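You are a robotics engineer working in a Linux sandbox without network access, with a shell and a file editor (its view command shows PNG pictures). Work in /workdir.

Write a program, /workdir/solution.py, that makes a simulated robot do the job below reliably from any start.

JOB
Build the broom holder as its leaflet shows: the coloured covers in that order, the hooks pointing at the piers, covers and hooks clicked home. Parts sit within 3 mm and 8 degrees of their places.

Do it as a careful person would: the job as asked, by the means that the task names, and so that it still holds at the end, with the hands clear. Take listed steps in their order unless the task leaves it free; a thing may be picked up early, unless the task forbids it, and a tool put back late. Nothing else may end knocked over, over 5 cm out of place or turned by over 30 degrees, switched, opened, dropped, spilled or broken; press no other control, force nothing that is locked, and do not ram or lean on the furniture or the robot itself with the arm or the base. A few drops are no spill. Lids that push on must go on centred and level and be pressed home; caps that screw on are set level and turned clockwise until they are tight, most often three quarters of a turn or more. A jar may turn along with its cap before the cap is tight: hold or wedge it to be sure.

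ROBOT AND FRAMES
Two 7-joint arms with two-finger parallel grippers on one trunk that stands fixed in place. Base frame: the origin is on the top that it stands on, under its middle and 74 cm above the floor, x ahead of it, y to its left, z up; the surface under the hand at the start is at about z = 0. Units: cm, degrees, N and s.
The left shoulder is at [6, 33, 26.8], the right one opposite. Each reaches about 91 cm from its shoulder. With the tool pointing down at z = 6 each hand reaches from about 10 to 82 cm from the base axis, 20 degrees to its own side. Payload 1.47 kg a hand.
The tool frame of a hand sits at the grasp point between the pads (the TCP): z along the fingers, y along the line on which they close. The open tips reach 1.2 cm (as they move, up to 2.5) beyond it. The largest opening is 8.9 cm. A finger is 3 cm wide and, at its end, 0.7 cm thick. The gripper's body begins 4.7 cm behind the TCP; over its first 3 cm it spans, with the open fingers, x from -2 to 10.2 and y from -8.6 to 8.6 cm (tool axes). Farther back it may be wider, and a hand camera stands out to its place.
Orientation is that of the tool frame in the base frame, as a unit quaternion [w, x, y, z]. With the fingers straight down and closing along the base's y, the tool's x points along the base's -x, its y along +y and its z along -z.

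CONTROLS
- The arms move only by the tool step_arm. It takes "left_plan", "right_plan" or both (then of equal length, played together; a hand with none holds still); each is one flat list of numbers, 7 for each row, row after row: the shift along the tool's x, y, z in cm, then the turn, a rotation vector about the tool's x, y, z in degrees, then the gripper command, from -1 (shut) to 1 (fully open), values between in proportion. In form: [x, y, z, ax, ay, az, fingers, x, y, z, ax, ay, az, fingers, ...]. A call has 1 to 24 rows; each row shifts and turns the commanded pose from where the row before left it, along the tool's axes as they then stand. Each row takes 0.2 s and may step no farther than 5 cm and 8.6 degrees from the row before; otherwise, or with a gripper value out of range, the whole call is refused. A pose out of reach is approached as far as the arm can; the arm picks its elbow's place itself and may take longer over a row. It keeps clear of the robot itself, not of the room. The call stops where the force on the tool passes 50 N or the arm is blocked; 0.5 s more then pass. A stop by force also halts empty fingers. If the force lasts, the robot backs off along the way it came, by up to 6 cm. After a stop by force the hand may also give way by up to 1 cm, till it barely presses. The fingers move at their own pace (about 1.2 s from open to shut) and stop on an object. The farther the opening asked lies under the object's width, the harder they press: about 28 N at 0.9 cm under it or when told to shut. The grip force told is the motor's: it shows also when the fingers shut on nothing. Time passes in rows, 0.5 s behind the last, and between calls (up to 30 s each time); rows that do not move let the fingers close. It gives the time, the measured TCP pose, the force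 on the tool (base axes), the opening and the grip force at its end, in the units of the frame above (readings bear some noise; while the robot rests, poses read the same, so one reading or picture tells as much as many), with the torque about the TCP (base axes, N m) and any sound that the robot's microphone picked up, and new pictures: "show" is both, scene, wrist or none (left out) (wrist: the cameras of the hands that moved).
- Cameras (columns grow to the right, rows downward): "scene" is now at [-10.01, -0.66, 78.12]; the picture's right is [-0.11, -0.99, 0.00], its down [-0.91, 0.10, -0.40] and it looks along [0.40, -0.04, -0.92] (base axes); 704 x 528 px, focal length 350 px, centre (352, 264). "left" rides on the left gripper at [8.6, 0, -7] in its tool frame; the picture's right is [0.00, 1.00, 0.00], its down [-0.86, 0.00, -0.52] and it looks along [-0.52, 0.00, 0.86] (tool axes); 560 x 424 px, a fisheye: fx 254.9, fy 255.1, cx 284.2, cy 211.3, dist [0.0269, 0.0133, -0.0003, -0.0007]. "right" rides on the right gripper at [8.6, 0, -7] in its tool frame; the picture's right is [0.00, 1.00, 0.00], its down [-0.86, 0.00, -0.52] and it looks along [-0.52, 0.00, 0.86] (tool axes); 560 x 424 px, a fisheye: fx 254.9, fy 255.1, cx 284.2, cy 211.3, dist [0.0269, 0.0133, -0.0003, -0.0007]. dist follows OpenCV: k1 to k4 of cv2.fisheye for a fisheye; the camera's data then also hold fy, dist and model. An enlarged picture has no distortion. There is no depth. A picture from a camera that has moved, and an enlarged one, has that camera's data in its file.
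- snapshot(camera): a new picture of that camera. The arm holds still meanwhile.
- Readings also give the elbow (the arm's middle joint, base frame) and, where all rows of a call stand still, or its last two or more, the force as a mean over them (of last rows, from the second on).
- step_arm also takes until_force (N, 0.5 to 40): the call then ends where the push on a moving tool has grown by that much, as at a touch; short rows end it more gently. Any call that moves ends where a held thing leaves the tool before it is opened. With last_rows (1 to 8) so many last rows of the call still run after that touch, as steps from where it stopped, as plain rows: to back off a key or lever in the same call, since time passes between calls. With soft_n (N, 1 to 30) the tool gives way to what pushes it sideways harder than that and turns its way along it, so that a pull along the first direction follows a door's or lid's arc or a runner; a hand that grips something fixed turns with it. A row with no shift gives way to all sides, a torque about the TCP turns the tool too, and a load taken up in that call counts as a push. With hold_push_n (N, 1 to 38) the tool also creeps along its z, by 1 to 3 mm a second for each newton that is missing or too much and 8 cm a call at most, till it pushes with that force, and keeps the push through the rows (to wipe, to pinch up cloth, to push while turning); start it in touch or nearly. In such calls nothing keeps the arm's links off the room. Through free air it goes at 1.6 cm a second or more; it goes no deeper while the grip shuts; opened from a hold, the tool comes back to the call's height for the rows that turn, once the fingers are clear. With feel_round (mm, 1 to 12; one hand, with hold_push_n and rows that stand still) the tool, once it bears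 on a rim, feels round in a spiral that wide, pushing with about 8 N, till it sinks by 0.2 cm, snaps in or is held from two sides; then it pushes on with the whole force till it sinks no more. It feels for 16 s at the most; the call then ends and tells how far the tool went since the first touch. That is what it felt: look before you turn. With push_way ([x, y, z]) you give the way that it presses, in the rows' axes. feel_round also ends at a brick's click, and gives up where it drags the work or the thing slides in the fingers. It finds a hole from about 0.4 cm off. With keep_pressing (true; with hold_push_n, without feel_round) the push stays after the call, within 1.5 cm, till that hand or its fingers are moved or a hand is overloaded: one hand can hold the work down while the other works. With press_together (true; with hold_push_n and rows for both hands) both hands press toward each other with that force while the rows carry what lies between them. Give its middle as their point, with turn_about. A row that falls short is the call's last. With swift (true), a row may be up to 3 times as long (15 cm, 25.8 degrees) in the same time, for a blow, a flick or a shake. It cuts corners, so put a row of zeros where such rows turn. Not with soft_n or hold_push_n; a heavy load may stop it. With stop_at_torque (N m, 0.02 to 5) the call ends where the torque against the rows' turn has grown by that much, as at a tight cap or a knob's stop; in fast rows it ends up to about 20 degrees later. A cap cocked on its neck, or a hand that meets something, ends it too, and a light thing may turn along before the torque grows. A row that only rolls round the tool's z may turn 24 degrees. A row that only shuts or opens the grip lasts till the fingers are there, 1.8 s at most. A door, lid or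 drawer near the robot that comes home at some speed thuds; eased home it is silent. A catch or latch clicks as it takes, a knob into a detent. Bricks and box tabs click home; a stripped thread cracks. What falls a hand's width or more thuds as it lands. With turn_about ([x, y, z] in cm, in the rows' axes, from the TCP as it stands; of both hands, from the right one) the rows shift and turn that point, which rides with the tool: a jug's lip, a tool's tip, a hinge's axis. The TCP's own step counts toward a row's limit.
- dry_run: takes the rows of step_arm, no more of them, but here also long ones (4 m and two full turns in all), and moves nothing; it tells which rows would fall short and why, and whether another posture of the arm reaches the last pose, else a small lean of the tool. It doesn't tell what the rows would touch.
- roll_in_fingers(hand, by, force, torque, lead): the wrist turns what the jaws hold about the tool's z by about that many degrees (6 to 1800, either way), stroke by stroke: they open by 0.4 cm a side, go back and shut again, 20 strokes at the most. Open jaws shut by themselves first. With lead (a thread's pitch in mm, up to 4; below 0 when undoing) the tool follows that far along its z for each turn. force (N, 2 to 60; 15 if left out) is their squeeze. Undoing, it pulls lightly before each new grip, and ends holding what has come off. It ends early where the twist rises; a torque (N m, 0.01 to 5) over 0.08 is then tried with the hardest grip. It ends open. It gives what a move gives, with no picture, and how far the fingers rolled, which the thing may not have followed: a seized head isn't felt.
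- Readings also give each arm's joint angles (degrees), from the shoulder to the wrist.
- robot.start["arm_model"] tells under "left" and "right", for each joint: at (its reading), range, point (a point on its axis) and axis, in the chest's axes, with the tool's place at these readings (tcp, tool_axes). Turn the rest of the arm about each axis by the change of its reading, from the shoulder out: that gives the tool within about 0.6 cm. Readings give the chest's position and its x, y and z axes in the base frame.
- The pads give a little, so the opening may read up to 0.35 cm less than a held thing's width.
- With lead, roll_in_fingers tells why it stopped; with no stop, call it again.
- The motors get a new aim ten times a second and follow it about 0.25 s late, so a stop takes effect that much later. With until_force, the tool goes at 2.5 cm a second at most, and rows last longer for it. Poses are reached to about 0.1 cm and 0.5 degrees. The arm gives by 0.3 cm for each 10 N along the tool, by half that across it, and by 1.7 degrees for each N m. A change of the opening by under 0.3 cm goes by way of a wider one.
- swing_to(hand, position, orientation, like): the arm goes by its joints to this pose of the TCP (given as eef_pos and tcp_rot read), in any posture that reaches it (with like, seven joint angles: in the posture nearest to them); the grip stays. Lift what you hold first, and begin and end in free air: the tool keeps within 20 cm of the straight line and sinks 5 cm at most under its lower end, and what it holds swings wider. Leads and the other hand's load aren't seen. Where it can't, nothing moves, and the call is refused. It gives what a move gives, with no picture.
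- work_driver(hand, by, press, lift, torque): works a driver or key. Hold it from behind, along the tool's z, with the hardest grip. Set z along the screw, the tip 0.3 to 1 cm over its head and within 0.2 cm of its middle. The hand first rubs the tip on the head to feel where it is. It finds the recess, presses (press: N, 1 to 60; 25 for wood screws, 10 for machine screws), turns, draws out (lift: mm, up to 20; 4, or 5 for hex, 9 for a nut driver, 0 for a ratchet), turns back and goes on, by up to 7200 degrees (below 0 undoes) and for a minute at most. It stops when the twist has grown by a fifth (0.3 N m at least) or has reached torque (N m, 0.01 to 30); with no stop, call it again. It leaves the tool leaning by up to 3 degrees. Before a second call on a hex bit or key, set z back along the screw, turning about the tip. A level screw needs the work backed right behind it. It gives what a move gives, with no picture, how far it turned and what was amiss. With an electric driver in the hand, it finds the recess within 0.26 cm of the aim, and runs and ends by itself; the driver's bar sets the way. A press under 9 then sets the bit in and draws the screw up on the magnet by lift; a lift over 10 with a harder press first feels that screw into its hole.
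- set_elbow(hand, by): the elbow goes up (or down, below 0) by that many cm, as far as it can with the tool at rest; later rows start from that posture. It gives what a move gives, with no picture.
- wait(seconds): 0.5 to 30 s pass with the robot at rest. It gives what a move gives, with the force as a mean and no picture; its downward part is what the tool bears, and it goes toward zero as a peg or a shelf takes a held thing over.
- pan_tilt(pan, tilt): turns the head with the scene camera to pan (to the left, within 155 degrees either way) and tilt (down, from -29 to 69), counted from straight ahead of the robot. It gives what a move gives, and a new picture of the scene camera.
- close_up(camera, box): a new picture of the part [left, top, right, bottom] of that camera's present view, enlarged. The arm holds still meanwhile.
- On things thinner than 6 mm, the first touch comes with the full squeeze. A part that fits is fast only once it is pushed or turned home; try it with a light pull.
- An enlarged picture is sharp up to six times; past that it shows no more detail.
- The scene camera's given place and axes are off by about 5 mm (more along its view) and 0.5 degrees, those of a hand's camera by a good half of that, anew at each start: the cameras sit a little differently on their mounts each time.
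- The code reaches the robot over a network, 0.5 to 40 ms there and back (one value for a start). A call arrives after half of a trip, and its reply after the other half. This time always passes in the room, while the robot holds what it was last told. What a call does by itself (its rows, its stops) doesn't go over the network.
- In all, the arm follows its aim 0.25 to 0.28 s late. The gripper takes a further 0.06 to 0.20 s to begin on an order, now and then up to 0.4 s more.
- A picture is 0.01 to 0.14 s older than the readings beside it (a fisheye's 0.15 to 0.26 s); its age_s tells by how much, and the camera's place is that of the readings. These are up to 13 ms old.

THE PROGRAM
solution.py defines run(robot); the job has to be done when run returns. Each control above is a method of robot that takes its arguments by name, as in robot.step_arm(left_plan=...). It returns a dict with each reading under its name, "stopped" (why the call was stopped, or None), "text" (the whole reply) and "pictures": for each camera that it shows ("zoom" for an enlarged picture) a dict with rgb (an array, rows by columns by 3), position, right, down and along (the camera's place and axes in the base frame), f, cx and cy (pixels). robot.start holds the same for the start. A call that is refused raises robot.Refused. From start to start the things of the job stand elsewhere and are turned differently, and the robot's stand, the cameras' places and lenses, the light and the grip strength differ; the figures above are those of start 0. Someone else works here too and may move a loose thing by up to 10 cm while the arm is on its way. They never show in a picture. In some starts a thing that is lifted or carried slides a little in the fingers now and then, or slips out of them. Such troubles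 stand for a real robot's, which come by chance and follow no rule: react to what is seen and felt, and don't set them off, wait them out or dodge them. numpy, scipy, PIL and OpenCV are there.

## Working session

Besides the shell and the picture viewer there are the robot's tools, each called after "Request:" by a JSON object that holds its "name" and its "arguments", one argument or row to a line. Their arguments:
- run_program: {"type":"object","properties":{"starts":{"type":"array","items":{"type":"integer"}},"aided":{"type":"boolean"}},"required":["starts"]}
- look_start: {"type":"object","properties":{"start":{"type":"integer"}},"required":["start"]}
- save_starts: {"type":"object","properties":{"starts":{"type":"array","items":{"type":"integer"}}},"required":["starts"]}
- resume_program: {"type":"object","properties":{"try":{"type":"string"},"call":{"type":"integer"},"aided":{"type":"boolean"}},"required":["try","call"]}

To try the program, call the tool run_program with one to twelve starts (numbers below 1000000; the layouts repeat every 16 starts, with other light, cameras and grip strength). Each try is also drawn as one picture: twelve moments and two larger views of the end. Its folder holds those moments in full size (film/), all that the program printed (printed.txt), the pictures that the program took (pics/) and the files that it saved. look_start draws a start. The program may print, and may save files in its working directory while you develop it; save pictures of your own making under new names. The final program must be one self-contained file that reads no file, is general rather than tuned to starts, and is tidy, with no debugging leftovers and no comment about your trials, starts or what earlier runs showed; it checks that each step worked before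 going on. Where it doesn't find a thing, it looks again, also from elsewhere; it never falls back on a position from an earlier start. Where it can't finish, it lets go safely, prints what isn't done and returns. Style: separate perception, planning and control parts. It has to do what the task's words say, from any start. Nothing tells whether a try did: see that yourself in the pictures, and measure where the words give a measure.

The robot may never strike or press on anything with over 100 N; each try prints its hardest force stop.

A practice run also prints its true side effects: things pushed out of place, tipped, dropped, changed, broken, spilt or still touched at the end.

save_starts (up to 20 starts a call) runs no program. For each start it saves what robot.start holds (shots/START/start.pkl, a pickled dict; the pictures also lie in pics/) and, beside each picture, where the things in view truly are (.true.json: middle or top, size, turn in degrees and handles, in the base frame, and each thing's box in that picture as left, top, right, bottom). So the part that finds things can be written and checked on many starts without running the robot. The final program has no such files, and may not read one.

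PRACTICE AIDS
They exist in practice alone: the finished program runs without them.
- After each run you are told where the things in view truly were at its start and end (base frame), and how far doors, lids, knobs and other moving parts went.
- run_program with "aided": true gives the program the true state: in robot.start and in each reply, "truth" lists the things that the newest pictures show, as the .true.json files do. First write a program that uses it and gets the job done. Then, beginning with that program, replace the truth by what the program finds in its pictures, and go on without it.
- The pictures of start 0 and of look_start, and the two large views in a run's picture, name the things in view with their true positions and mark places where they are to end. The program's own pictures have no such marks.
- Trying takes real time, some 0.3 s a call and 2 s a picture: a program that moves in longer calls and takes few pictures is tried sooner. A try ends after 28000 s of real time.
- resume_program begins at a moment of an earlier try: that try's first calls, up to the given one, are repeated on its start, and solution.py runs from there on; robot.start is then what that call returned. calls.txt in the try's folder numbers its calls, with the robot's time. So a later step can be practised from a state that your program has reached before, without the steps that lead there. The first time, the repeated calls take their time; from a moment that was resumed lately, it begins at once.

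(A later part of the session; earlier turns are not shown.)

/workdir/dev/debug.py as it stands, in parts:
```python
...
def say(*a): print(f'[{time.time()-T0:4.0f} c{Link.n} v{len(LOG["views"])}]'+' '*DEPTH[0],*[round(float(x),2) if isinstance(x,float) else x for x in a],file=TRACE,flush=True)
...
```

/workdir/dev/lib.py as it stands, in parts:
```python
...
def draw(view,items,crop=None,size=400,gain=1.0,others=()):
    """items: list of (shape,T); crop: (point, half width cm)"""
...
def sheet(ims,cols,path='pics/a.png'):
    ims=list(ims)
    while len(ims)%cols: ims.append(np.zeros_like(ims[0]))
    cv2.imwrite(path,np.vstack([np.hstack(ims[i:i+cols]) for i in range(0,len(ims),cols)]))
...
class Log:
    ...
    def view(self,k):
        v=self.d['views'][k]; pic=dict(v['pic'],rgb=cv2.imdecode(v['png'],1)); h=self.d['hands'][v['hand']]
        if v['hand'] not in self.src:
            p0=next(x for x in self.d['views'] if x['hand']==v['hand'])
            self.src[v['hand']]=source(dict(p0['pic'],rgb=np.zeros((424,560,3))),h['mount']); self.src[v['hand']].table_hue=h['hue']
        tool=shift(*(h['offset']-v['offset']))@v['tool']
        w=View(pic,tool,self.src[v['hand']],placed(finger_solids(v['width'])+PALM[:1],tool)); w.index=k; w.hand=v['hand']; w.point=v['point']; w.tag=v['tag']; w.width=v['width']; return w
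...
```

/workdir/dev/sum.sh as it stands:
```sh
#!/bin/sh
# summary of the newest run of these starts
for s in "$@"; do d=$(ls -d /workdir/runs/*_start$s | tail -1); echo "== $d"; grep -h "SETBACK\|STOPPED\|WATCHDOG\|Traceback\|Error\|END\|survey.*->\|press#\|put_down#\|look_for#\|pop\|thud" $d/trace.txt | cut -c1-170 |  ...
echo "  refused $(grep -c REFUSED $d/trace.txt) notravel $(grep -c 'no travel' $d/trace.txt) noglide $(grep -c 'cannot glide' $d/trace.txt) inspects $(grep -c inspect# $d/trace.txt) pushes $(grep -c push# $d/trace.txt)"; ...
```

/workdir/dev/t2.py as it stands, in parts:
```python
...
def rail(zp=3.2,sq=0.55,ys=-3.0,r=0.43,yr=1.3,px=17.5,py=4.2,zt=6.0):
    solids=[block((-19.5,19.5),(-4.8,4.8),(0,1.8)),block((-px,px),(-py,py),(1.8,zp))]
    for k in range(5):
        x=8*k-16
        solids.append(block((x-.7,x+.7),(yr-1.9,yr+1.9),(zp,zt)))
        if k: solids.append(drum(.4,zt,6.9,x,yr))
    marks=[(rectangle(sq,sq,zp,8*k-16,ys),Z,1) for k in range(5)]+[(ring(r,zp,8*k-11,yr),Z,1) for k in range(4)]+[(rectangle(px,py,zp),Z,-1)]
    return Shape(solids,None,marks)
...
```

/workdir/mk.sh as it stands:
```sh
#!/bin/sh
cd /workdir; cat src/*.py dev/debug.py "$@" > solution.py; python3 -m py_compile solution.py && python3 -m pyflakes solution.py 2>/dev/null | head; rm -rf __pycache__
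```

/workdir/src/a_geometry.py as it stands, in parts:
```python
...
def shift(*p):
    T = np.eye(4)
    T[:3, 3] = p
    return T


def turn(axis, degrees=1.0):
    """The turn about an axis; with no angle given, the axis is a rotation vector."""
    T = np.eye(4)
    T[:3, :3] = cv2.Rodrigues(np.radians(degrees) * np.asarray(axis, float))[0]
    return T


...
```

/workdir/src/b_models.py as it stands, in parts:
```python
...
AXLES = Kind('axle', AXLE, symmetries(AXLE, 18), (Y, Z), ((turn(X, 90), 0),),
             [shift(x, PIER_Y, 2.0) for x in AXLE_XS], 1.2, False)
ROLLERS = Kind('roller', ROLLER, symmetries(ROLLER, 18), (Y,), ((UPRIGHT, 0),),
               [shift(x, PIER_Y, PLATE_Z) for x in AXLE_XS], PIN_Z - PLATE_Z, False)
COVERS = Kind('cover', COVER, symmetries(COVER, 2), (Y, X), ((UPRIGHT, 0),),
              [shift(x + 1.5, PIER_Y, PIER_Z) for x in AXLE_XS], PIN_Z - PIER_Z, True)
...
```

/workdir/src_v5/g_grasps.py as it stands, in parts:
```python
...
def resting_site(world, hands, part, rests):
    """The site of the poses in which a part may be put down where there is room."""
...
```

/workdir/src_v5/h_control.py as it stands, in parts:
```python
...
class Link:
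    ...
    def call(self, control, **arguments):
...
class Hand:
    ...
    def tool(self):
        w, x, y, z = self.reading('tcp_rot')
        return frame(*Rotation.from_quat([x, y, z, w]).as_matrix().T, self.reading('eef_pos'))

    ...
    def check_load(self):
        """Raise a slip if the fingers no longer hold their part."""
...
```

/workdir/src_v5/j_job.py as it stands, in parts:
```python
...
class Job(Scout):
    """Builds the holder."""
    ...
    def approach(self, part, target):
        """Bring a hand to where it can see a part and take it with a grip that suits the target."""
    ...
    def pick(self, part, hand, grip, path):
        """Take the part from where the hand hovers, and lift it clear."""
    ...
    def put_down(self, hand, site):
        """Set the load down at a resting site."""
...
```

View /workdir/runs/033_start240/film.png

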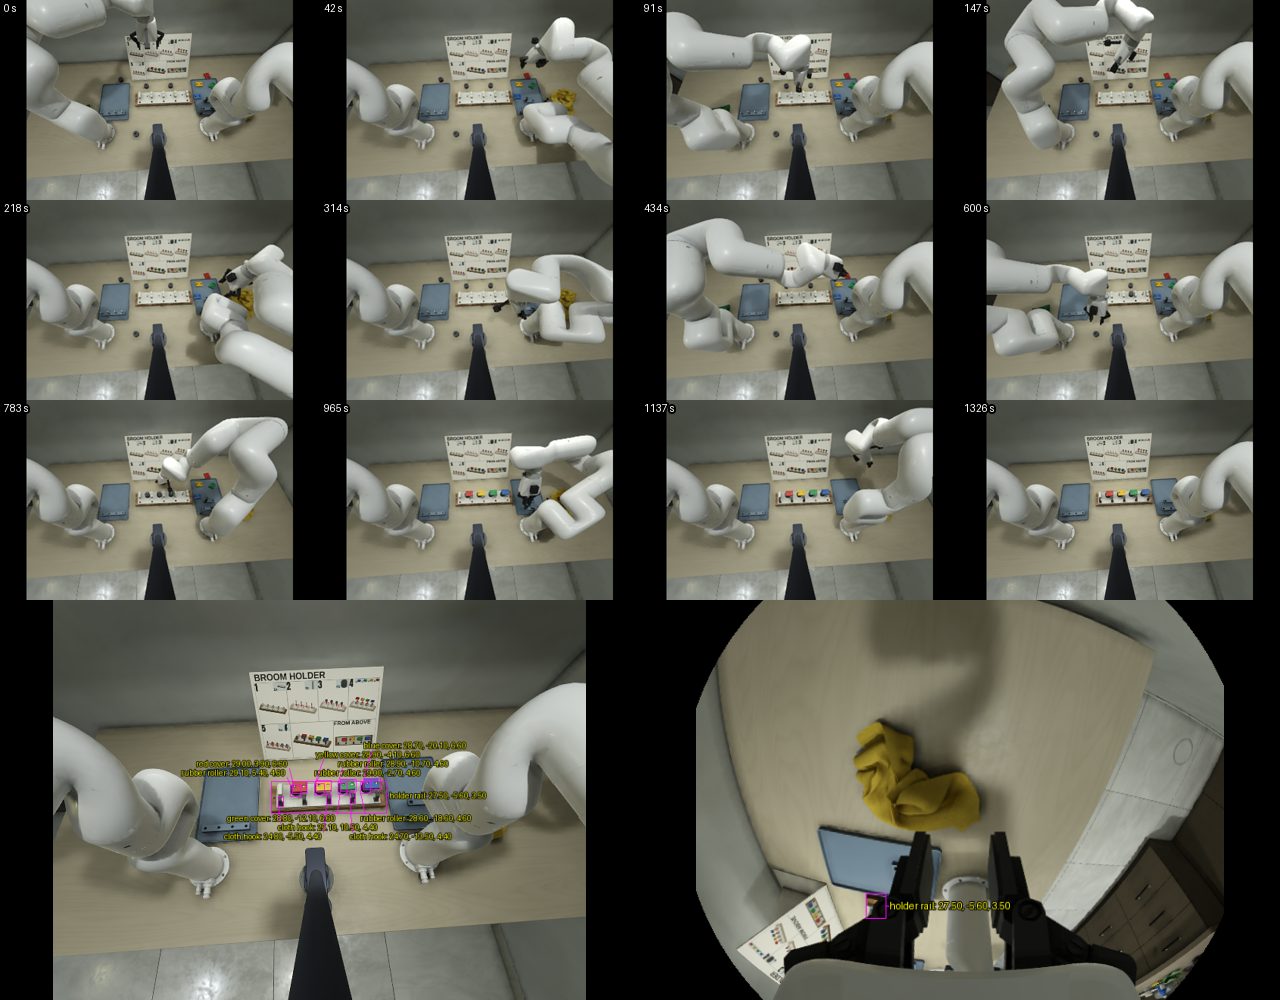

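```bash
cd /workdir && F='touch step_arm\|REFUSED\|confirm#\|pick#'; grep -v "$F" runs/033_start243/trace.txt | sed -n '/fetch#16[0-9] /,$p' | cut -c1-220 | head -90; grep -B14 -A8 "heard: pop" runs/033_start243/trace.txt | cut -c1-200
```

```text
[1033 c446 v104] fetch#164 hook
[1033 c446 v104]  approach#165 hook@[ 36.2 -27.3   1.2]  -> 
[1034 c446 v104]  approach#166 hook@[ 25.6 -37.8   1.2]  -> 
[1039 c449 v104]  approach#167 hook@[ 36.2 -27.3   1.2]  -> right grip(w1.9 c1.45) at[ 37.69 -25.6    3.45] tilt34
[1052 c454 v105]  put_down#170 right 
[1067 c457 v105]   bring#171 right  -> T[ 45.4  -34.5    0.41]
[1070 c459 v106]   sight_load#172 right -> d[-0.    0.03 -0.07  0.34 -0.1  -0.08] share 0.91/0.91 n1 w1.9 tilt60 TRUE [-19.41  -3.31 -10.77] [1.6, 2.3, 4.5]
[1078 c463 v106] look_for#173 hook@[ 45.  -34.5   2.7]
[1101 c476 v110]  inspect#174 [ 45.   -34.5    2.65] black -> hook@[ 45.2 -34.5   2.6][1.0] best 0.79
[1101 c476 v110] fetch#175 hook
[1107 c479 v110]  approach#176 hook@[ 45.2 -34.5   2.6]  -> right grip(w1.1 c0.47) at[ 45.16 -34.49   5.15] tilt1
[1119 c484 v111] insert#179 right
[1122 c486 v111]  bring#180 right  -> T[36.03  3.76  2.1 ]
[1125 c488 v112]  sight_load#181 right -> d[-0.01 -0.    0.04 -0.19  0.07  0.02] share 0.79/0.79 n1 w1.2 tilt0 TRUE [-1.26 -4.12 -5.46] [4.8, 3.8, 1.1]
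[1126 c489 v113]  sight_rail#182 right -> d[ 0.08 -0.03 -0.12] share 0.80
[1137 c492 v113]      heard: snap
[1139 c493 v113]  push#183 right T[35.88  3.41  6.85] True -> 0.00
[1145 c497 v114]  sits_home#184  hook@[-8.  -2.7  4.4] -> True d[-0.03 -0.    0.06 -0.72  0.21  0.03] share 0.86
[1145 c497 v114] fetch#185 hook
[1145 c497 v114]  approach#186 hook@[ 25.6 -37.8   1.2]  -> 
[1146 c497 v114]  approach#187 hook@[ 25.6 -37.8   1.2]  -> 
[1165 c500 v114]  approach#188 hook@[ 25.6 -37.8   1.2]  -> right grip(w4.5 c2.30) at[ 25.77 -37.55   3.77] tilt31
[1181 c505 v115]  put_down#191 right 
[1189 c507 v115]   bring#192 right  -> T[ 43.58 -36.27   1.29]
[1192 c509 v116]   sight_load#193 right -> d[ 0.    0.01  0.04  0.12 -0.08  0.03] share 0.54/0.54 n1 w4.5 tilt30 TRUE [-0.05  0.01 -0.01] [1.6, 2.3, 4.5]
[1202 c513 v116] look_for#194 hook@[ 45.  -34.5   1.1]
[1225 c525 v120]  inspect#195 [ 45.   -34.5    1.14] black -> hook@[ 44.9 -34.4   1.2][-0.07] best 0.75
[1225 c525 v120] fetch#196 hook
[1225 c525 v120]  approach#197 hook@[ 44.9 -34.4   1.2]  -> 
[1234 c529 v120]  approach#198 hook@[ 44.9 -34.4   1.2]  -> right grip(w0.8 c1.14) at[ 45.29 -33.08   3.51] tilt49
[1250 c535 v121]  put_down#201 right 
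[1268 c538 v121]   bring#202 right  -> T[ 44.65 -34.7    0.41]
[1271 c540 v122]   sight_load#203 right -> d[-0.    0.   -0.05 -0.02  0.01  0.01] share 0.77/0.77 n1 w0.8 tilt45 TRUE [-0.03  0.03  0.05] [1.6, 2.3, 4.5]
[1279 c544 v122] look_for#204 hook@[ 45.  -34.5   2.7]
[1303 c556 v126]  inspect#205 [ 45.   -34.5    2.65] black -> hook@[ 46.7 -33.6   1.2][0.26] best 0.73
[1303 c556 v126] fetch#206 hook
[1304 c556 v126]  approach#207 hook@[ 46.7 -33.6   1.2]  -> 
[1315 c559 v126]  approach#208 hook@[ 46.7 -33.6   1.2]  -> right grip(w1.1 c0.49) at[ 47.97 -32.82   3.33] tilt15
[1331 c564 v127]  put_down#211 right 
[1353 c567 v127]   bring#212 right  -> T[ 45.   -34.9    0.41]
[1356 c569 v128]   sight_load#213 right -> d[-0.    0.01 -0.05  0.31 -0.04  0.05] share 0.84/0.84 n1 w1.2 tilt58 TRUE [-0.01 -0.   -0.01] [1.6, 2.3, 4.5]
[1367 c573 v128] look_for#214 hook@[ 45.  -34.5   2.7]
[1390 c586 v132]  inspect#215 [ 45.   -34.5    2.65] black -> hook@[ 45.  -34.6   2.7][1.0] best 0.81
[1390 c586 v132] fetch#216 hook
[1398 c589 v132]  approach#217 hook@[ 45.  -34.6   2.7]  -> right grip(w1.1 c0.52) at[ 45.02 -34.27   5.14] tilt15
[1412 c594 v133] insert#220 right
[1417 c596 v133]  bring#221 right  -> T[16.93 18.15  2.1 ]
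[1420 c598 v134]  sight_load#222 right -> d[-0.01 -0.   -0.11 -0.45  0.17 -0.02] share 0.85/0.85 n1 w1.2 tilt15 TRUE [ 0.02 -0.02  0.12] [1.6, 2.3, 4.5]
[1422 c599 v135]  sight_rail#223 right -> d[-0.03  0.08  0.26] share 0.89
[1443 c603 v135]  push#224 right T[16.45 17.63  6.99] True -> -0.11
[1453 c606 v136]  sight_load#225 right  -> d[-0.   -0.    0.01 -0.21  0.2   0.  ] share 0.89/0.89 n1 w1.2 tilt15 TRUE [0.06 0.   0.08] [1.6, 2.3, 4.5]
[1454 c607 v137]  sight_rail#226 right -> d[-0.04  0.03 -0.28] share 0.91
[1466 c610 v137]      heard: snap
[1468 c611 v137]  push#227 right T[16.45 17.7   6.97] True -> 0.00
[1475 c615 v138]  sits_home#228  hook@[16.  -2.7  4.4] -> True d[ 0.    0.   -0.08 -0.15  0.59  0.13] share 0.85
[1475 c615 v138] check_all#229 
[1496 c627 v142]  sits_home#230     yellow cover@[-1.5  1.4  6.6] -> True d[-0.01  0.01  0.02  0.2  -0.11 -0.19] share 0.90
[1496 c627 v142]  sits_home#231     blue cover@[14.5  1.4  6.6] -> True d[-0.01 -0.02  0.   -0.02  0.08  0.13] share 0.85
[1496 c627 v142]  sits_home#232     green cover@[6.5 1.4 6.6] -> True d[-0.01 -0.01  0.   -0.01  0.62  0.03] share 0.88
[1496 c627 v142]  sits_home#233     red cover@[-9.5  1.4  6.6] -> True d[-0.02  0.02 -0.01 -0.16  0.22 -0.17] share 0.85
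[1496 c627 v142]  sits_home#234     hook@[ 8.  -2.7  4.4] -> True d[-0.01 -0.    0.04  0.39 -0.19  0.26] share 0.82
[1496 c627 v142]  sits_home#235     hook@[-16.   -2.7   4.4] -> True d[-0.03  0.02  0.11  0.26  0.64  0.52] share 0.82
[1496 c627 v142]  sits_home#236     hook@[ 0.  -2.7  4.4] -> True d[-0.01 -0.01  0.08 -0.33  0.03  0.24] share 0.83
[1496 c627 v142]  sits_home#237     hook@[-8.  -2.7  4.4] -> True d[-0.03 -0.02  0.02 -0.17 -0.37 -0.07] share 0.79
[1496 c627 v142]  sits_home#238     hook@[16.  -2.7  4.4] -> True d[-0.   -0.03  0.03 -0.09 -0.06  0.2 ] share 0.86
[1502 c629 v142] END clicks 9 fitted 17 t 1025.8
[ 657 c285 v73]  sight_rail#86 left -> d[-0.01 -0.04 -0.12] share 0.98
[ 665 c287 v73]      touch step_arm 4.0 [16.87 12.46  6.1 ] F [-1.2, -0.4, 0.1]
[ 665 c287 v73]  push#87 left T[16.8  12.53  6.09] False -> 0.01
[ 673 c291 v74]  sits_home#88  roller@[13.   1.4  4.6] -> True d[ 0.05 -0.08  0.04  0.7   0.81 -0.42] share 0.93
[ 673 c291 v74] fetch#89 cover
[ 680 c296 v74]  approach#90 yellow cover@[ 47.1 -24.4   1. ]  -> right grip(w4.8 c0.63) at[ 47.   -24.71   2.9 ] tilt0
[ 680 c296 v74]  pick#91 yellow cover@[ 47.1 -24.4   1. ] right grip(w4.8 c0.63) at[ 47.   -24.71   2.9 ] tilt0
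[ 683 c298 v75]   confirm#92 right yellow cover@[ 47.1 -24.4   1. ] -> d[-0.04 -0.05 -0.19] share 0.96
[ 695 c301 v75] insert#93 right
[ 699 c303 v75]  bring#94 right  -> T[28.06  3.99  6.  ]
[ 704 c305 v76]  sight_load#95 right -> d[-0.01  0.01 -0.02  0.36 -0.15  0.16] share 0.89/0.89 n1 w4.8 tilt0 TRUE [ 0.02 -0.02  0.1 ] [4.8, 3.8, 1.1]
[ 707 c306 v77]  sight_rail#96 right -> d[0.06 0.08 0.21] share 0.93
[ 713 c308 v77]      heard: snap
[ 713 c308 v77]      touch step_arm 4.0 [27.96  3.84  8.58] F [-0.9, -0.1, -1.6]
[ 715 c309 v77]      heard: pop
[ 715 c309 v77]  push#97 right T[28.    3.89  8.63] True -> 0.00
[ 722 c312 v78]  sight_load#98 right  -> d[ 0.    0.01  0.    0.29 -0.17  0.07] share 0.90/0.90 n1 w4.8 tilt0 TRUE [0.05 0.06 0.1 ] [4.8, 3.8, 1.1]
[ 724 c313 v79]  sight_rail#99 right -> d[ 0.03  0.03 -0.02] share 0.92
[ 731 c315 v79]      heard: snap
[ 731 c315 v79]      touch step_arm 4.0 [28.02  3.89  8.57] F [1.0, 0.9, -3.1]
[ 734 c316 v79]  push#100 right T[28.04  3.92  8.63] True -> 0.00
[ 740 c320 v80]  sits_home#101  yellow cover@[-1.5  1.4  6.6] -> True d[ 0.    0.01 -0.01  0.65 -0.28 -0.07] share 0.88
[ 740 c320 v80] fetch#102 cover
```

```bash
cd /workdir && cat > dev/exp13.py <<'EOF'
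# fault injection: drop an axle above the rail, flip a cover, wrong belief of the rail, drop a cover above the rail
LIMIT[:]=[1600,4000]
DONE=Counter()
def let_slip(hand):
    say('INJECT drop',hand.load.name,hand.tool[:3,3])
    for c in (2*(hand.width+1.5)/8.9-1,-1): hand.link.call('step_arm',**{hand.name+'_plan':[0,0,0,0,0,0,c]})
    hand.at_rest=False; hand.check_load()
_sl=Job.sight_load
def sight_load(self,hand,lower=None):
    k=hand.load.kind; DONE[k.name]+=1
    if (k is AXLES and DONE['axle']==2) or (k is COVERS and DONE['cover']==4): let_slip(hand)
    return _sl(self,hand,lower)
Job.sight_load=sight_load
_fetch=Job.fetch
def fetch(self,kind):
    w=self.world; DONE['f'+kind.name]+=1
    if kind is ROLLERS and DONE['froller']==3:
        w.rail=shift(3.0,-6.0,0)@w.rail@turn(Z,6); say('INJECT rail belief off')
    if kind is COVERS and DONE['fcover']==1:
        for part in [p for p in w.loose if p.kind is COVERS]:
            site=resting_site(w,self.hands,part,((turn(X,118),0),(turn(Y,118),0)))
            plan=self.approach(part,site)
            if plan:
                say('INJECT flip',part.name); self.pick(part,*plan); return self.put_down(plan[0],site)
    return _fetch(self,kind)
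Job.fetch=fetch
EOF
./mk.sh dev/exp13.py
```

```text
(no output)
```

Request:
{"name": "run_program", "arguments": {
  "starts": [246,247],
  "aided": true
}}

```text
start 246: the program ran to its end; ended at 1192 s after 728 calls; force stops 0; side effects: none; picture: runs/034_start246/film.png
truly, at the start (base frame, cm): holder rail middle [34.8, -9.1, 3.5], turned 126.0 degrees; steel axle middle [28.3, 30.1, 2.9], turned -90.0 degrees; rubber roller middle [14.6, 23.2, 1.4], turned -10.0 degrees; steel axle middle [28.3, 25.7, 2.9], turned -90.0 degrees; rubber roller middle [16.7, 13.7, 1.4], turned 97.0 degrees; steel axle middle [28.3, 21.3, 2.9], turned -90.0 degrees; rubber roller middle [43.0, 31.5, 1.8], turned 7.0 degrees; steel axle middle [28.3, 16.9, 2.9], turned -90.0 degrees; rubber roller middle [36.2, 29.8, 1.8], turned 63.0 degrees; red cover middle [56.7, -48.1, 0.6], turned -71.0 degrees; yellow cover middle [58.5, -35.6, 0.6], turned -143.0 degrees; green cover middle [40.4, -45.4, 1.0], turned -89.0 degrees; blue cover middle [39.7, -34.3, 1.0], turned 84.0 degrees; cloth hook middle [24.2, -36.8, 1.4], turned 104.0 degrees; cloth hook middle [28.1, -41.5, 2.8], turned -89.0 degrees; cloth hook middle [25.4, -45.7, 2.7], turned 104.0 degrees
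truly, at the end (base frame, cm): holder rail middle [34.7, -9.0, 3.5], turned 126.0 degrees; steel axle middle [30.6, -5.8, 4.5], turned -143.0 degrees; rubber roller middle [26.0, 0.7, 4.6], turned -21.0 degrees; steel axle middle [26.0, 0.7, 4.5], turned -8.0 degrees; rubber roller middle [40.0, -18.9, 4.6], turned -123.0 degrees; steel axle middle [35.4, -12.2, 4.5], turned -164.0 degrees; rubber roller middle [35.4, -12.2, 4.6], turned 13.0 degrees; steel axle middle [40.0, -18.8, 4.5], turned -109.0 degrees; rubber roller middle [30.6, -5.7, 4.6], turned 70.0 degrees; red cover middle [39.1, -17.5, 6.6], turned -55.0 degrees; yellow cover middle [34.5, -11.0, 6.6], turned -54.0 degrees; green cover middle [29.8, -4.5, 6.6], turned -54.0 degrees; blue cover middle [25.1, 2.0, 6.6], turned 126.0 degrees; cloth hook middle [46.2, -20.5, 4.4], turned 126.0 degrees; cloth hook middle [32.2, -1.0, 4.4], turned 126.0 degrees; cloth hook middle [41.5, -14.0, 4.4], turned 125.0 degrees
Trying again: the axle slipped out of the fingers.
Trying again: the rail was not where it had been.
Trying again: the red cover slipped out of the fingers.
Trying again: the green cover was not gripped.

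start 247: the program ran to its end; ended at 1103 s after 682 calls; force stops 0; side effects: none; picture: runs/034_start247/film.png
truly, at the start (base frame, cm): holder rail middle [37.8, -9.0, 3.5], turned -90.0 degrees; steel axle middle [27.7, 31.1, 2.9], turned -84.0 degrees; rubber roller middle [48.3, 7.2, 1.4], turned 46.0 degrees; steel axle middle [28.2, 26.7, 2.9], turned -84.0 degrees; rubber roller middle [22.1, -14.3, 1.4], turned 35.0 degrees; steel axle middle [28.6, 22.3, 2.9], turned -84.0 degrees; rubber roller middle [14.7, 16.4, 1.4], turned 76.0 degrees; steel axle middle [29.0, 17.9, 2.9], turned -84.0 degrees; rubber roller middle [48.7, 25.1, 1.8], turned 10.0 degrees; red cover middle [49.0, -49.0, 1.0], turned 114.0 degrees; yellow cover middle [48.3, -41.0, 1.0], turned -91.0 degrees; green cover middle [41.1, -49.2, 1.0], turned -91.0 degrees; blue cover middle [40.3, -41.2, 1.0], turned 83.0 degrees; cloth hook middle [28.4, -29.3, 1.0], turned -149.0 degrees; cloth hook middle [11.0, -42.7, 0.8], turned -103.0 degrees; cloth hook middle [16.8, -43.4, 2.3], turned 78.0 degrees
truly, at the end (base frame, cm): holder rail middle [37.7, -9.0, 3.5], turned -90.0 degrees; steel axle middle [39.1, 1.9, 4.5], turned -159.0 degrees; rubber roller middle [39.2, -6.1, 4.6], turned 15.0 degrees; steel axle middle [39.1, -6.1, 4.5], turned -118.0 degrees; rubber roller middle [39.1, -22.1, 4.6], turned 23.0 degrees; steel axle middle [39.1, -14.0, 4.5], turned -122.0 degrees; rubber roller middle [39.2, 1.9, 4.6], turned 48.0 degrees; steel axle middle [39.1, -22.1, 4.5], turned -120.0 degrees; rubber roller middle [39.1, -14.1, 4.6], turned -81.0 degrees; red cover middle [39.1, 0.5, 6.6], turned -92.0 degrees; yellow cover middle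 [39.1, -7.5, 6.6], turned -90.0 degrees; green cover middle [39.1, -15.5, 6.6], turned -90.0 degrees; blue cover middle [39.0, -23.5, 6.6], turned 90.0 degrees; cloth hook middle [35.0, -17.0, 4.4], turned -90.0 degrees; cloth hook middle [35.0, -25.0, 4.4], turned -90.0 degrees; cloth hook middle [35.1, -1.0, 4.4], turned -90.0 degrees
Trying again: the axle slipped out of the fingers.
Trying again: the rail was not where it had been.
Trying again: the red cover slipped out of the fingers.
Trying again: the hook was not gripped.
Trying again: the hook was not gripped.
```

```bash
cd /workdir; F='touch step_arm\|REFUSED\|confirm#\|pick#'; for s in 246 247; do echo == $s; grep -v "$F" runs/034_start$s/trace.txt | grep -A9 "INJECT" | cut -c1-190; done; N=40 dev/sum.sh 246 247; ls runs/034_start246 runs/034_start246/film; python3 - <<'EOF'
exec(open('/workdir/dev/lib.py').read())
for s in (246,247):
    L=Log(f'034_start{s}')
    for v in L.d['views'][::-1]:
        t=v['truth']; t=(t['things'] if isinstance(t,dict) else t) or []
        c=[(x['name'],x.get('tilt'),x['centre']) for x in t if 'cover' in x['name']]
        if len(c)==4: print(c); break
EOF
```

```text
== 246
[ 348 c161 v45]  INJECT drop axle [ 39.91 -18.62  14.43]
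[ 350 c164 v45]  insert#20 SETBACK the axle slipped out of the fingers []
[ 350 c164 v45] look_for#22 axle@[ 40.  -18.9   2.5]
[ 382 c179 v49]  inspect#23 [ 39.95 -18.86   2.5 ] steel -> axle@[ 43.2 -18.4   3.6][0.0] best 0.86
[ 382 c179 v49] fetch#24 axle
[ 395 c182 v49]  approach#25 axle@[ 43.2 -18.4   3.6]  -> right grip(w0.8 c3.09) at[ 41.7  -19.33   6.24] tilt45
[ 408 c187 v50] insert#28 right
[ 418 c190 v50]  bring#29 right  -> T[26.04  0.68  2.  ]
[ 420 c192 v51]  sight_load#30 right  -> d[-0.   -0.   -0.    0.23  0.09  0.  ] share 0.79/0.79 n1 w0.8 tilt45 TRUE [0.05 0.07 0.04] [0.8, 0.8, 4.9]
[ 422 c193 v52]  sight_rail#31 right -> d[ 0.01 -0.01  0.19] share 0.81
--
[ 575 c279 v69] INJECT rail belief off
[ 575 c279 v69] fetch#74 roller
[ 578 c282 v69]  approach#75 roller@[14.5 23.2  1.4]  -> left grip(w3.4 c0.70) at[14.99 22.82  3.01] tilt30
[ 588 c287 v70] insert#78 left
[ 591 c289 v70]  bring#79 left  -> T[28.03 -6.31  3.2 ]
[ 594 c291 v71]  sight_load#80 left  -> d[-0.   -0.01  0.02 -0.22 -0.33 -0.  ] share 0.94/0.94 n1 w3.3 tilt30 TRUE [-0.05  0.11 -0.04] [3.3, 3.3, 2.7]
[ 618 c301 v75]  sight_rail#81 SETBACK the rail was not where it had been [0.88, 0.87, 0.86]
[ 618 c301 v75]  insert#78 SETBACK the rail was not where it had been [0.88, 0.87, 0.86]
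[ 618 c301 v75] insert#82 left
[ 624 c303 v75]  bring#83 left  -> T[26.06  0.67  3.2 ]
--
[ 700 c338 v82] INJECT flip red cover
[ 712 c343 v83] put_down#101 right 
[ 717 c346 v83]  bring#102 right  -> T[ 46.5  -40.99   2.49]
[ 721 c348 v84]  sight_load#103 right  -> d[-0.    0.02 -0.04  0.27 -0.1   0.  ] share 0.81/0.81 n1 w3.8 tilt47 TRUE [0.03 0.06 0.01] [4.8, 3.8, 1.1]
[ 727 c352 v84] look_for#104 red cover@[ 46.5 -40.5   2.7]
[ 744 c365 v88]  inspect#105 [ 46.5  -40.5    2.75] red -> red cover@[ 46.5 -42.3   0.9][1.0] best 0.88
[ 744 c365 v88] fetch#106 cover
[ 748 c368 v88]  approach#107 blue cover@[ 39.7 -34.3   0.9]  -> right grip(w3.8 c0.61) at[ 39.73 -34.25   3.02] tilt0
[ 758 c373 v89] insert#110 right
[ 760 c375 v89]  bring#111 right  -> T[25.1   1.82  6.  ]
--
[ 819 c413 v97]  INJECT drop red cover [ 39.57 -18.33  12.3 ]
[ 821 c416 v97]  insert#130 SETBACK the red cover slipped out of the fingers []
[ 821 c416 v97] look_for#132 red cover@[ 39.  -17.6   2.5]
[ 840 c428 v101]  inspect#133 [ 39.04 -17.56   2.5 ] red -> [] best 0.25
[ 840 c428 v101] survey#134 
[ 932 c480 v117]  inspect#135 [ 40.75 -16.5    2.46] red -> [] best 0.85
[ 932 c480 v117] survey#134 -> rail [34.66 -8.95 -0.  ] 125.7 ['red', 'yellow', 'green', 'blue'] {'axle': 0, 'roller': 0, 'cover': 1, 'hook': 5}
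[ 932 c480 v117] press#136 red cover@[-9.5  1.4  6.6]
[ 937 c484 v118]  sight_rail#137 right -> d[ 0.   -0.05 -0.08] share 0.76
[ 940 c486 v118]      heard: snap
== 247
[ 332 c167 v45]  INJECT drop axle [39.23 -6.28 14.4 ]
[ 334 c170 v45]  insert#20 SETBACK the axle slipped out of the fingers []
[ 334 c170 v45] look_for#22 axle@[39.2 -6.   2.5]
[ 356 c182 v49]  inspect#23 [39.15 -6.01  2.5 ] steel -> axle@[39.7 -5.5  5.7][1.0] best 0.86
[ 356 c182 v49] fetch#24 axle
[ 361 c185 v49]  approach#25 axle@[39.7 -5.5  5.7]  -> left grip(w0.8 c0.52) at[39.67 -5.5   7.91] tilt0
[ 370 c190 v50] insert#28 left
[ 372 c192 v50]  bring#29 left  -> T[39.23 -5.99  2.  ]
[ 374 c194 v51]  sight_load#30 left  -> d[-0.01  0.01 -0.07  0.33  0.02  0.  ] share 0.86/0.86 n1 w0.8 tilt0 TRUE [ 0.04 -0.03  0.02] [0.8, 0.8, 4.9]
[ 376 c195 v52]  sight_rail#31 left -> d[0.03 0.02 0.13] share 0.91
--
[ 523 c277 v69] INJECT rail belief off
[ 523 c277 v69] fetch#74 roller
[ 525 c280 v69]  approach#75 roller@[48.3  7.2  1.4]  -> left grip(w3.4 c0.57) at[48.29  7.19  2.71] tilt0
[ 536 c285 v70] insert#78 left
[ 539 c287 v70]  bring#79 left  -> T[ 41.93 -11.83   3.2 ]
[ 542 c289 v71]  sight_load#80 left  -> d[-0.    0.    0.09  0.24 -0.03 -0.  ] share 0.95/0.95 n1 w3.2 tilt0 TRUE [0.04 0.02 0.01] [3.3, 3.3, 2.7]
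[ 567 c299 v75]  sight_rail#81 SETBACK the rail was not where it had been [0.43, 0.9, 0.9]
[ 567 c299 v75]  insert#78 SETBACK the rail was not where it had been [0.43, 0.9, 0.9]
[ 567 c299 v75] insert#82 left
[ 574 c301 v75]  bring#83 left  -> T[39.21 -5.98  3.2 ]
--
[ 643 c335 v82] INJECT flip red cover
[ 656 c340 v83] put_down#101 right 
[ 663 c343 v83]  bring#102 right  -> T[ 48.   -48.49   2.05]
[ 666 c345 v84]  sight_load#103 right  -> d[-0.01 -0.01 -0.04 -1.18 -0.23 -0.04] share 0.80/0.80 n1 w4.8 tilt47 TRUE [-0.01  0.04 -0.02] [4.8, 3.8, 1.1]
[ 674 c349 v84] look_for#104 red cover@[ 48.  -48.    2.3]
[ 691 c362 v88]  inspect#105 [ 48.  -48.    2.3] red -> red cover@[ 48.  -48.9   0.9][1.0] best 0.86
[ 691 c362 v88] fetch#106 cover
[ 694 c365 v88]  approach#107 yellow cover@[ 48.3 -40.9   0.9]  -> right grip(w3.8 c0.61) at[ 48.26 -40.01   3.02] tilt0
[ 704 c370 v89] insert#110 right
[ 706 c372 v89]  bring#111 right  -> T[39.24 -7.55  6.  ]
--
[ 769 c410 v97]  INJECT drop red cover [39.28  1.36 12.39]
[ 772 c413 v97]  insert#130 SETBACK the red cover slipped out of the fingers []
[ 772 c413 v97] look_for#132 red cover@[39.3  0.5  2.5]
[ 790 c425 v101]  inspect#133 [39.26  0.47  2.5 ] red -> [] best 0.81
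[ 790 c425 v101] press#134 red cover@[-9.5  1.4  6.6]
[ 794 c429 v102]  sight_rail#135 right -> d[0.   0.04 0.08] share 0.67
[ 797 c431 v102]      heard: snap
[ 798 c432 v102]  push#136 right T[39.24  0.54  9.44] True 4.00 8.00 12.00 -> 0.00
[ 799 c433 v102] fetch#137 cover
[ 802 c436 v102]  approach#138 green cover@[ 41.  -49.2   0.9]  -> right grip(w3.8 c0.61) at[ 41.04 -48.26   3.02] tilt0
== /workdir/runs/034_start246
[ 294 c132 v40] survey#0 -> rail [34.74 -9.04 -0.  ] 125.6 ['red', 'yellow', 'green', 'blue'] {'axle': 4, 'roller': 4, 'cover': 4, 'hook': 5}
[ 350 c164 v45]  insert#20 SETBACK the axle slipped out of the fingers []
[ 350 c164 v45] look_for#22 axle@[ 40.  -18.9   2.5]
[ 618 c301 v75]  sight_rail#81 SETBACK the rail was not where it had been [0.88, 0.87, 0.86]
[ 618 c301 v75]  insert#78 SETBACK the rail was not where it had been [0.88, 0.87, 0.86]
[ 712 c343 v83] put_down#101 right 
[ 727 c352 v84] look_for#104 red cover@[ 46.5 -40.5   2.7]
[ 821 c416 v97]  insert#130 SETBACK the red cover slipped out of the fingers []
[ 821 c416 v97] look_for#132 red cover@[ 39.  -17.6   2.5]
[ 932 c480 v117] survey#134 -> rail [34.66 -8.95 -0.  ] 125.7 ['red', 'yellow', 'green', 'blue'] {'axle': 0, 'roller': 0, 'cover': 1, 'hook': 5}
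[ 932 c480 v117] press#136 red cover@[-9.5  1.4  6.6]
[ 954 c497 v119]   pick#141 SETBACK the green cover was not gripped [0.91]
[ 954 c497 v119]  fetch#139 SETBACK the green cover was not gripped [0.91]
[ 954 c497 v119] look_for#143 green cover@[ 40.5 -45.4   1. ]
[1032 c548 v135] survey#145 -> rail [34.69 -8.93 -0.  ] 125.5 ['red', 'yellow', 'green', 'blue'] {'axle': 0, 'roller': 0, 'cover': 1, 'hook': 5}
[1234 c665 v156]  put_down#201 right 
[1257 c677 v157] look_for#204 hook@[ 45.  -43.5   2.7]
[1344 c725 v169] END clicks 9 fitted 17 t 1192.2
  refused 3 notravel 1 noglide 0 inspects 11 pushes 17
== /workdir/runs/034_start247
[ 283 c136 v40] survey#0 -> rail [37.83 -8.95 -0.  ] -90.0 ['red', 'yellow', 'green', 'blue'] {'axle': 4, 'roller': 4, 'cover': 4, 'hook': 5}
[ 334 c170 v45]  insert#20 SETBACK the axle slipped out of the fingers []
[ 334 c170 v45] look_for#22 axle@[39.2 -6.   2.5]
[ 567 c299 v75]  sight_rail#81 SETBACK the rail was not where it had been [0.43, 0.9, 0.9]
[ 567 c299 v75]  insert#78 SETBACK the rail was not where it had been [0.43, 0.9, 0.9]
[ 656 c340 v83] put_down#101 right 
[ 674 c349 v84] look_for#104 red cover@[ 48.  -48.    2.3]
[ 772 c413 v97]  insert#130 SETBACK the red cover slipped out of the fingers []
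[ 772 c413 v97] look_for#132 red cover@[39.3  0.5  2.5]
[ 790 c425 v101] press#134 red cover@[-9.5  1.4  6.6]
[ 954 c531 v119]   pick#180 SETBACK the hook was not gripped [0.82]
[ 954 c531 v119]  fetch#177 SETBACK the hook was not gripped [0.82]
[ 954 c531 v119] look_for#182 hook@[ 11.  -42.7   0.7]
[ 994 c552 v124]  put_down#190 right 
[1014 c561 v125] look_for#193 hook@[ 45.  -45.    2.7]
[1082 c604 v134]   pick#208 SETBACK the hook was not gripped [0.85]
[1082 c604 v134]  fetch#206 SETBACK the hook was not gripped [0.85]
[1082 c604 v134] look_for#210 hook@[ 11.5 -42.8   0.7]
[1120 c625 v139]  put_down#217 right 
[1139 c635 v140] look_for#220 hook@[ 45.  -45.    2.7]
[1215 c682 v152] END clicks 9 fitted 17 t 1102.5
  refused 0 notravel 0 noglide 0 inspects 12 pushes 17
runs/034_start246:
calls.txt
film
film.png
log.pkl
pics
printed.txt
solution.py
trace.txt

runs/034_start246/film:
00_0s.png
01_37s.png
02_77s.png
03_133s.png
04_195s.png
05_281s.png
06_400s.png
07_551s.png
08_756s.png
09_884s.png
10_1038s.png
11_1192s.png
[('red cover', 0, [39.1, -17.5, 6.6]), ('yellow cover', 0, [34.5, -11.0, 6.6]), ('green cover', 0, [29.8, -4.5, 6.6]), ('blue cover', 0, [25.1, 2.0, 6.6])]
[('red cover', 0, [39.1, 0.5, 6.6]), ('yellow cover', 0, [39.1, -7.5, 6.6]), ('green cover', 0, [39.1, -15.5, 6.6]), ('blue cover', 0, [39.0, -23.5, 6.6])]
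```

```bash
cd /workdir && python3 - <<'EOF'
exec(open('/workdir/dev/lib.py').read())
for s in (246,247):
    L=Log(f'034_start{s}')
    for k,v in enumerate(L.d['views']):
        if 80<=k<=102:
            t=v['truth']; t=(t['things'] if isinstance(t,dict) else t) or []
            print(s,k,v['tag'],[{a:b for a,b in x.items() if a not in('name','size','box')} for x in t if 'red cover' in x['name']])
L=Log('034_start246')
sheet([draw(L.view(k),[],None,400,1.2) for k in (82,83,84,87,96,97,98,99)],4)
EOF
```

```text
246 80 sight_rail95 [{'centre': [56.7, -48.1, 0.6], 'yaw': -71.0, 'tilt': 0, 'foot_top_z': [0.0, 1.1]}]
246 81 insert92 [{'centre': [56.7, -48.1, 0.6], 'yaw': -71.0, 'tilt': 0, 'foot_top_z': [0.0, 1.1]}]
246 82 confirm100 [{'centre': [56.7, -48.1, 0.6], 'yaw': -71.0, 'tilt': 0, 'foot_top_z': [0.0, 1.1]}]
246 83 sight_load103 [{'centre': [46.5, -40.4, 12.1], 'yaw': -90.0, 'tilt': 62, 'foot_top_z': [9.7, 14.5]}]
246 84 inspect105 [{'centre': [46.5, -42.3, 1.0], 'yaw': -90.0, 'tilt': 0, 'foot_top_z': [0.4, 1.5]}]
246 85 inspect105 [{'centre': [46.5, -42.3, 1.0], 'yaw': -90.0, 'tilt': 0, 'foot_top_z': [0.4, 1.5]}]
246 86 inspect105 [{'centre': [46.5, -42.3, 1.0], 'yaw': -90.0, 'tilt': 0, 'foot_top_z': [0.4, 1.5]}]
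246 87 inspect105 [{'centre': [46.5, -42.3, 1.0], 'yaw': -90.0, 'tilt': 0, 'foot_top_z': [0.4, 1.5]}]
246 88 confirm109 [{'centre': [46.5, -42.3, 1.0], 'yaw': -90.0, 'tilt': 0, 'foot_top_z': [0.4, 1.5]}]
246 89 sight_load112 [{'centre': [46.5, -42.3, 1.0], 'yaw': -90.0, 'tilt': 0, 'foot_top_z': [0.4, 1.5]}]
246 90 sight_rail113 [{'centre': [46.5, -42.3, 1.0], 'yaw': -90.0, 'tilt': 0, 'foot_top_z': [0.4, 1.5]}]
246 91 insert110 [{'centre': [46.5, -42.3, 1.0], 'yaw': -90.0, 'tilt': 0, 'foot_top_z': [0.4, 1.5]}]
246 92 confirm119 [{'centre': [46.5, -42.3, 1.0], 'yaw': -90.0, 'tilt': 0, 'foot_top_z': [0.4, 1.5]}]
246 93 sight_load122 [{'centre': [46.5, -42.3, 1.0], 'yaw': -90.0, 'tilt': 0, 'foot_top_z': [0.4, 1.5]}]
246 94 sight_rail123 [{'centre': [46.5, -42.3, 1.0], 'yaw': -90.0, 'tilt': 0, 'foot_top_z': [0.4, 1.5]}]
246 95 insert120 [{'centre': [46.5, -42.3, 1.0], 'yaw': -90.0, 'tilt': 0, 'foot_top_z': [0.4, 1.5]}]
246 96 confirm129 [{'centre': [46.5, -42.3, 1.0], 'yaw': -90.0, 'tilt': 0, 'foot_top_z': [0.4, 1.5]}]
246 97 inspect133 [{'centre': [39.1, -17.5, 6.7], 'yaw': -55.0, 'tilt': 0, 'foot_top_z': [6.1, 7.2]}]
246 98 inspect133 [{'centre': [39.1, -17.5, 6.7], 'yaw': -55.0, 'tilt': 0, 'foot_top_z': [6.1, 7.2]}]
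246 99 inspect133 [{'centre': [39.1, -17.5, 6.7], 'yaw': -55.0, 'tilt': 0, 'foot_top_z': [6.1, 7.2]}]
246 100 inspect133 [{'centre': [39.1, -17.5, 6.7], 'yaw': -55.0, 'tilt': 0, 'foot_top_z': [6.1, 7.2]}]
246 101 survey134 [{'centre': [39.1, -17.5, 6.7], 'yaw': -55.0, 'tilt': 0, 'foot_top_z': [6.1, 7.2]}]
246 102 survey134 [{'centre': [39.1, -17.5, 6.7], 'yaw': -55.0, 'tilt': 0, 'foot_top_z': [6.1, 7.2]}]
247 80 sight_rail95 [{'centre': [49.0, -49.0, 1.0], 'yaw': 114.0, 'tilt': 0, 'foot_top_z': [0.4, 1.5]}]
247 81 insert92 [{'centre': [49.0, -49.0, 1.0], 'yaw': 114.0, 'tilt': 0, 'foot_top_z': [0.4, 1.5]}]
247 82 confirm100 [{'centre': [49.0, -49.0, 1.0], 'yaw': 114.0, 'tilt': 0, 'foot_top_z': [0.4, 1.5]}]
247 83 sight_load103 [{'centre': [48.0, -47.9, 11.6], 'yaw': 180.0, 'tilt': 62, 'foot_top_z': [9.6, 13.5]}]
247 84 inspect105 [{'centre': [48.0, -48.9, 1.0], 'yaw': 180.0, 'tilt': 0, 'foot_top_z': [0.4, 1.5]}]
247 85 inspect105 [{'centre': [48.0, -48.9, 1.0], 'yaw': 180.0, 'tilt': 0, 'foot_top_z': [0.4, 1.5]}]
247 86 inspect105 [{'centre': [48.0, -48.9, 1.0], 'yaw': 180.0, 'tilt': 0, 'foot_top_z': [0.4, 1.5]}]
247 87 inspect105 [{'centre': [48.0, -48.9, 1.0], 'yaw': 180.0, 'tilt': 0, 'foot_top_z': [0.4, 1.5]}]
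247 88 confirm109 [{'centre': [48.0, -48.9, 1.0], 'yaw': 180.0, 'tilt': 0, 'foot_top_z': [0.4, 1.5]}]
247 89 sight_load112 [{'centre': [48.0, -48.9, 1.0], 'yaw': 180.0, 'tilt': 0, 'foot_top_z': [0.4, 1.5]}]
247 90 sight_rail113 [{'centre': [48.0, -48.9, 1.0], 'yaw': 180.0, 'tilt': 0, 'foot_top_z': [0.4, 1.5]}]
247 91 insert110 [{'centre': [48.0, -48.9, 1.0], 'yaw': 180.0, 'tilt': 0, 'foot_top_z': [0.4, 1.5]}]
247 92 confirm119 [{'centre': [48.0, -48.9, 1.0], 'yaw': 180.0, 'tilt': 0, 'foot_top_z': [0.4, 1.5]}]
247 93 sight_load122 [{'centre': [48.0, -48.9, 1.0], 'yaw': 180.0, 'tilt': 0, 'foot_top_z': [0.4, 1.5]}]
247 94 sight_rail123 [{'centre': [48.0, -48.9, 1.0], 'yaw': 180.0, 'tilt': 0, 'foot_top_z': [0.4, 1.5]}]
247 95 insert120 [{'centre': [48.0, -48.9, 1.0], 'yaw': 180.0, 'tilt': 0, 'foot_top_z': [0.4, 1.5]}]
247 96 confirm129 [{'centre': [48.0, -48.9, 1.0], 'yaw': 180.0, 'tilt': 0, 'foot_top_z': [0.4, 1.5]}]
247 97 inspect133 [{'centre': [39.2, 0.5, 6.7], 'yaw': -92.0, 'tilt': 0, 'foot_top_z': [6.1, 7.2]}]
247 98 inspect133 [{'centre': [39.2, 0.5, 6.7], 'yaw': -92.0, 'tilt': 0, 'foot_top_z': [6.1, 7.2]}]
247 99 inspect133 [{'centre': [39.2, 0.5, 6.7], 'yaw': -92.0, 'tilt': 0, 'foot_top_z': [6.1, 7.2]}]
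247 100 inspect133 [{'centre': [39.2, 0.5, 6.7], 'yaw': -92.0, 'tilt': 0, 'foot_top_z': [6.1, 7.2]}]
247 101 sight_rail135 [{'centre': [39.2, 0.5, 6.7], 'yaw': -92.0, 'tilt': 0, 'foot_top_z': [6.1, 7.2]}]
247 102 confirm140 [{'centre': [39.2, 0.5, 6.6], 'yaw': -92.0, 'tilt': 0, 'foot_top_z': [6.0, 7.1]}]
```

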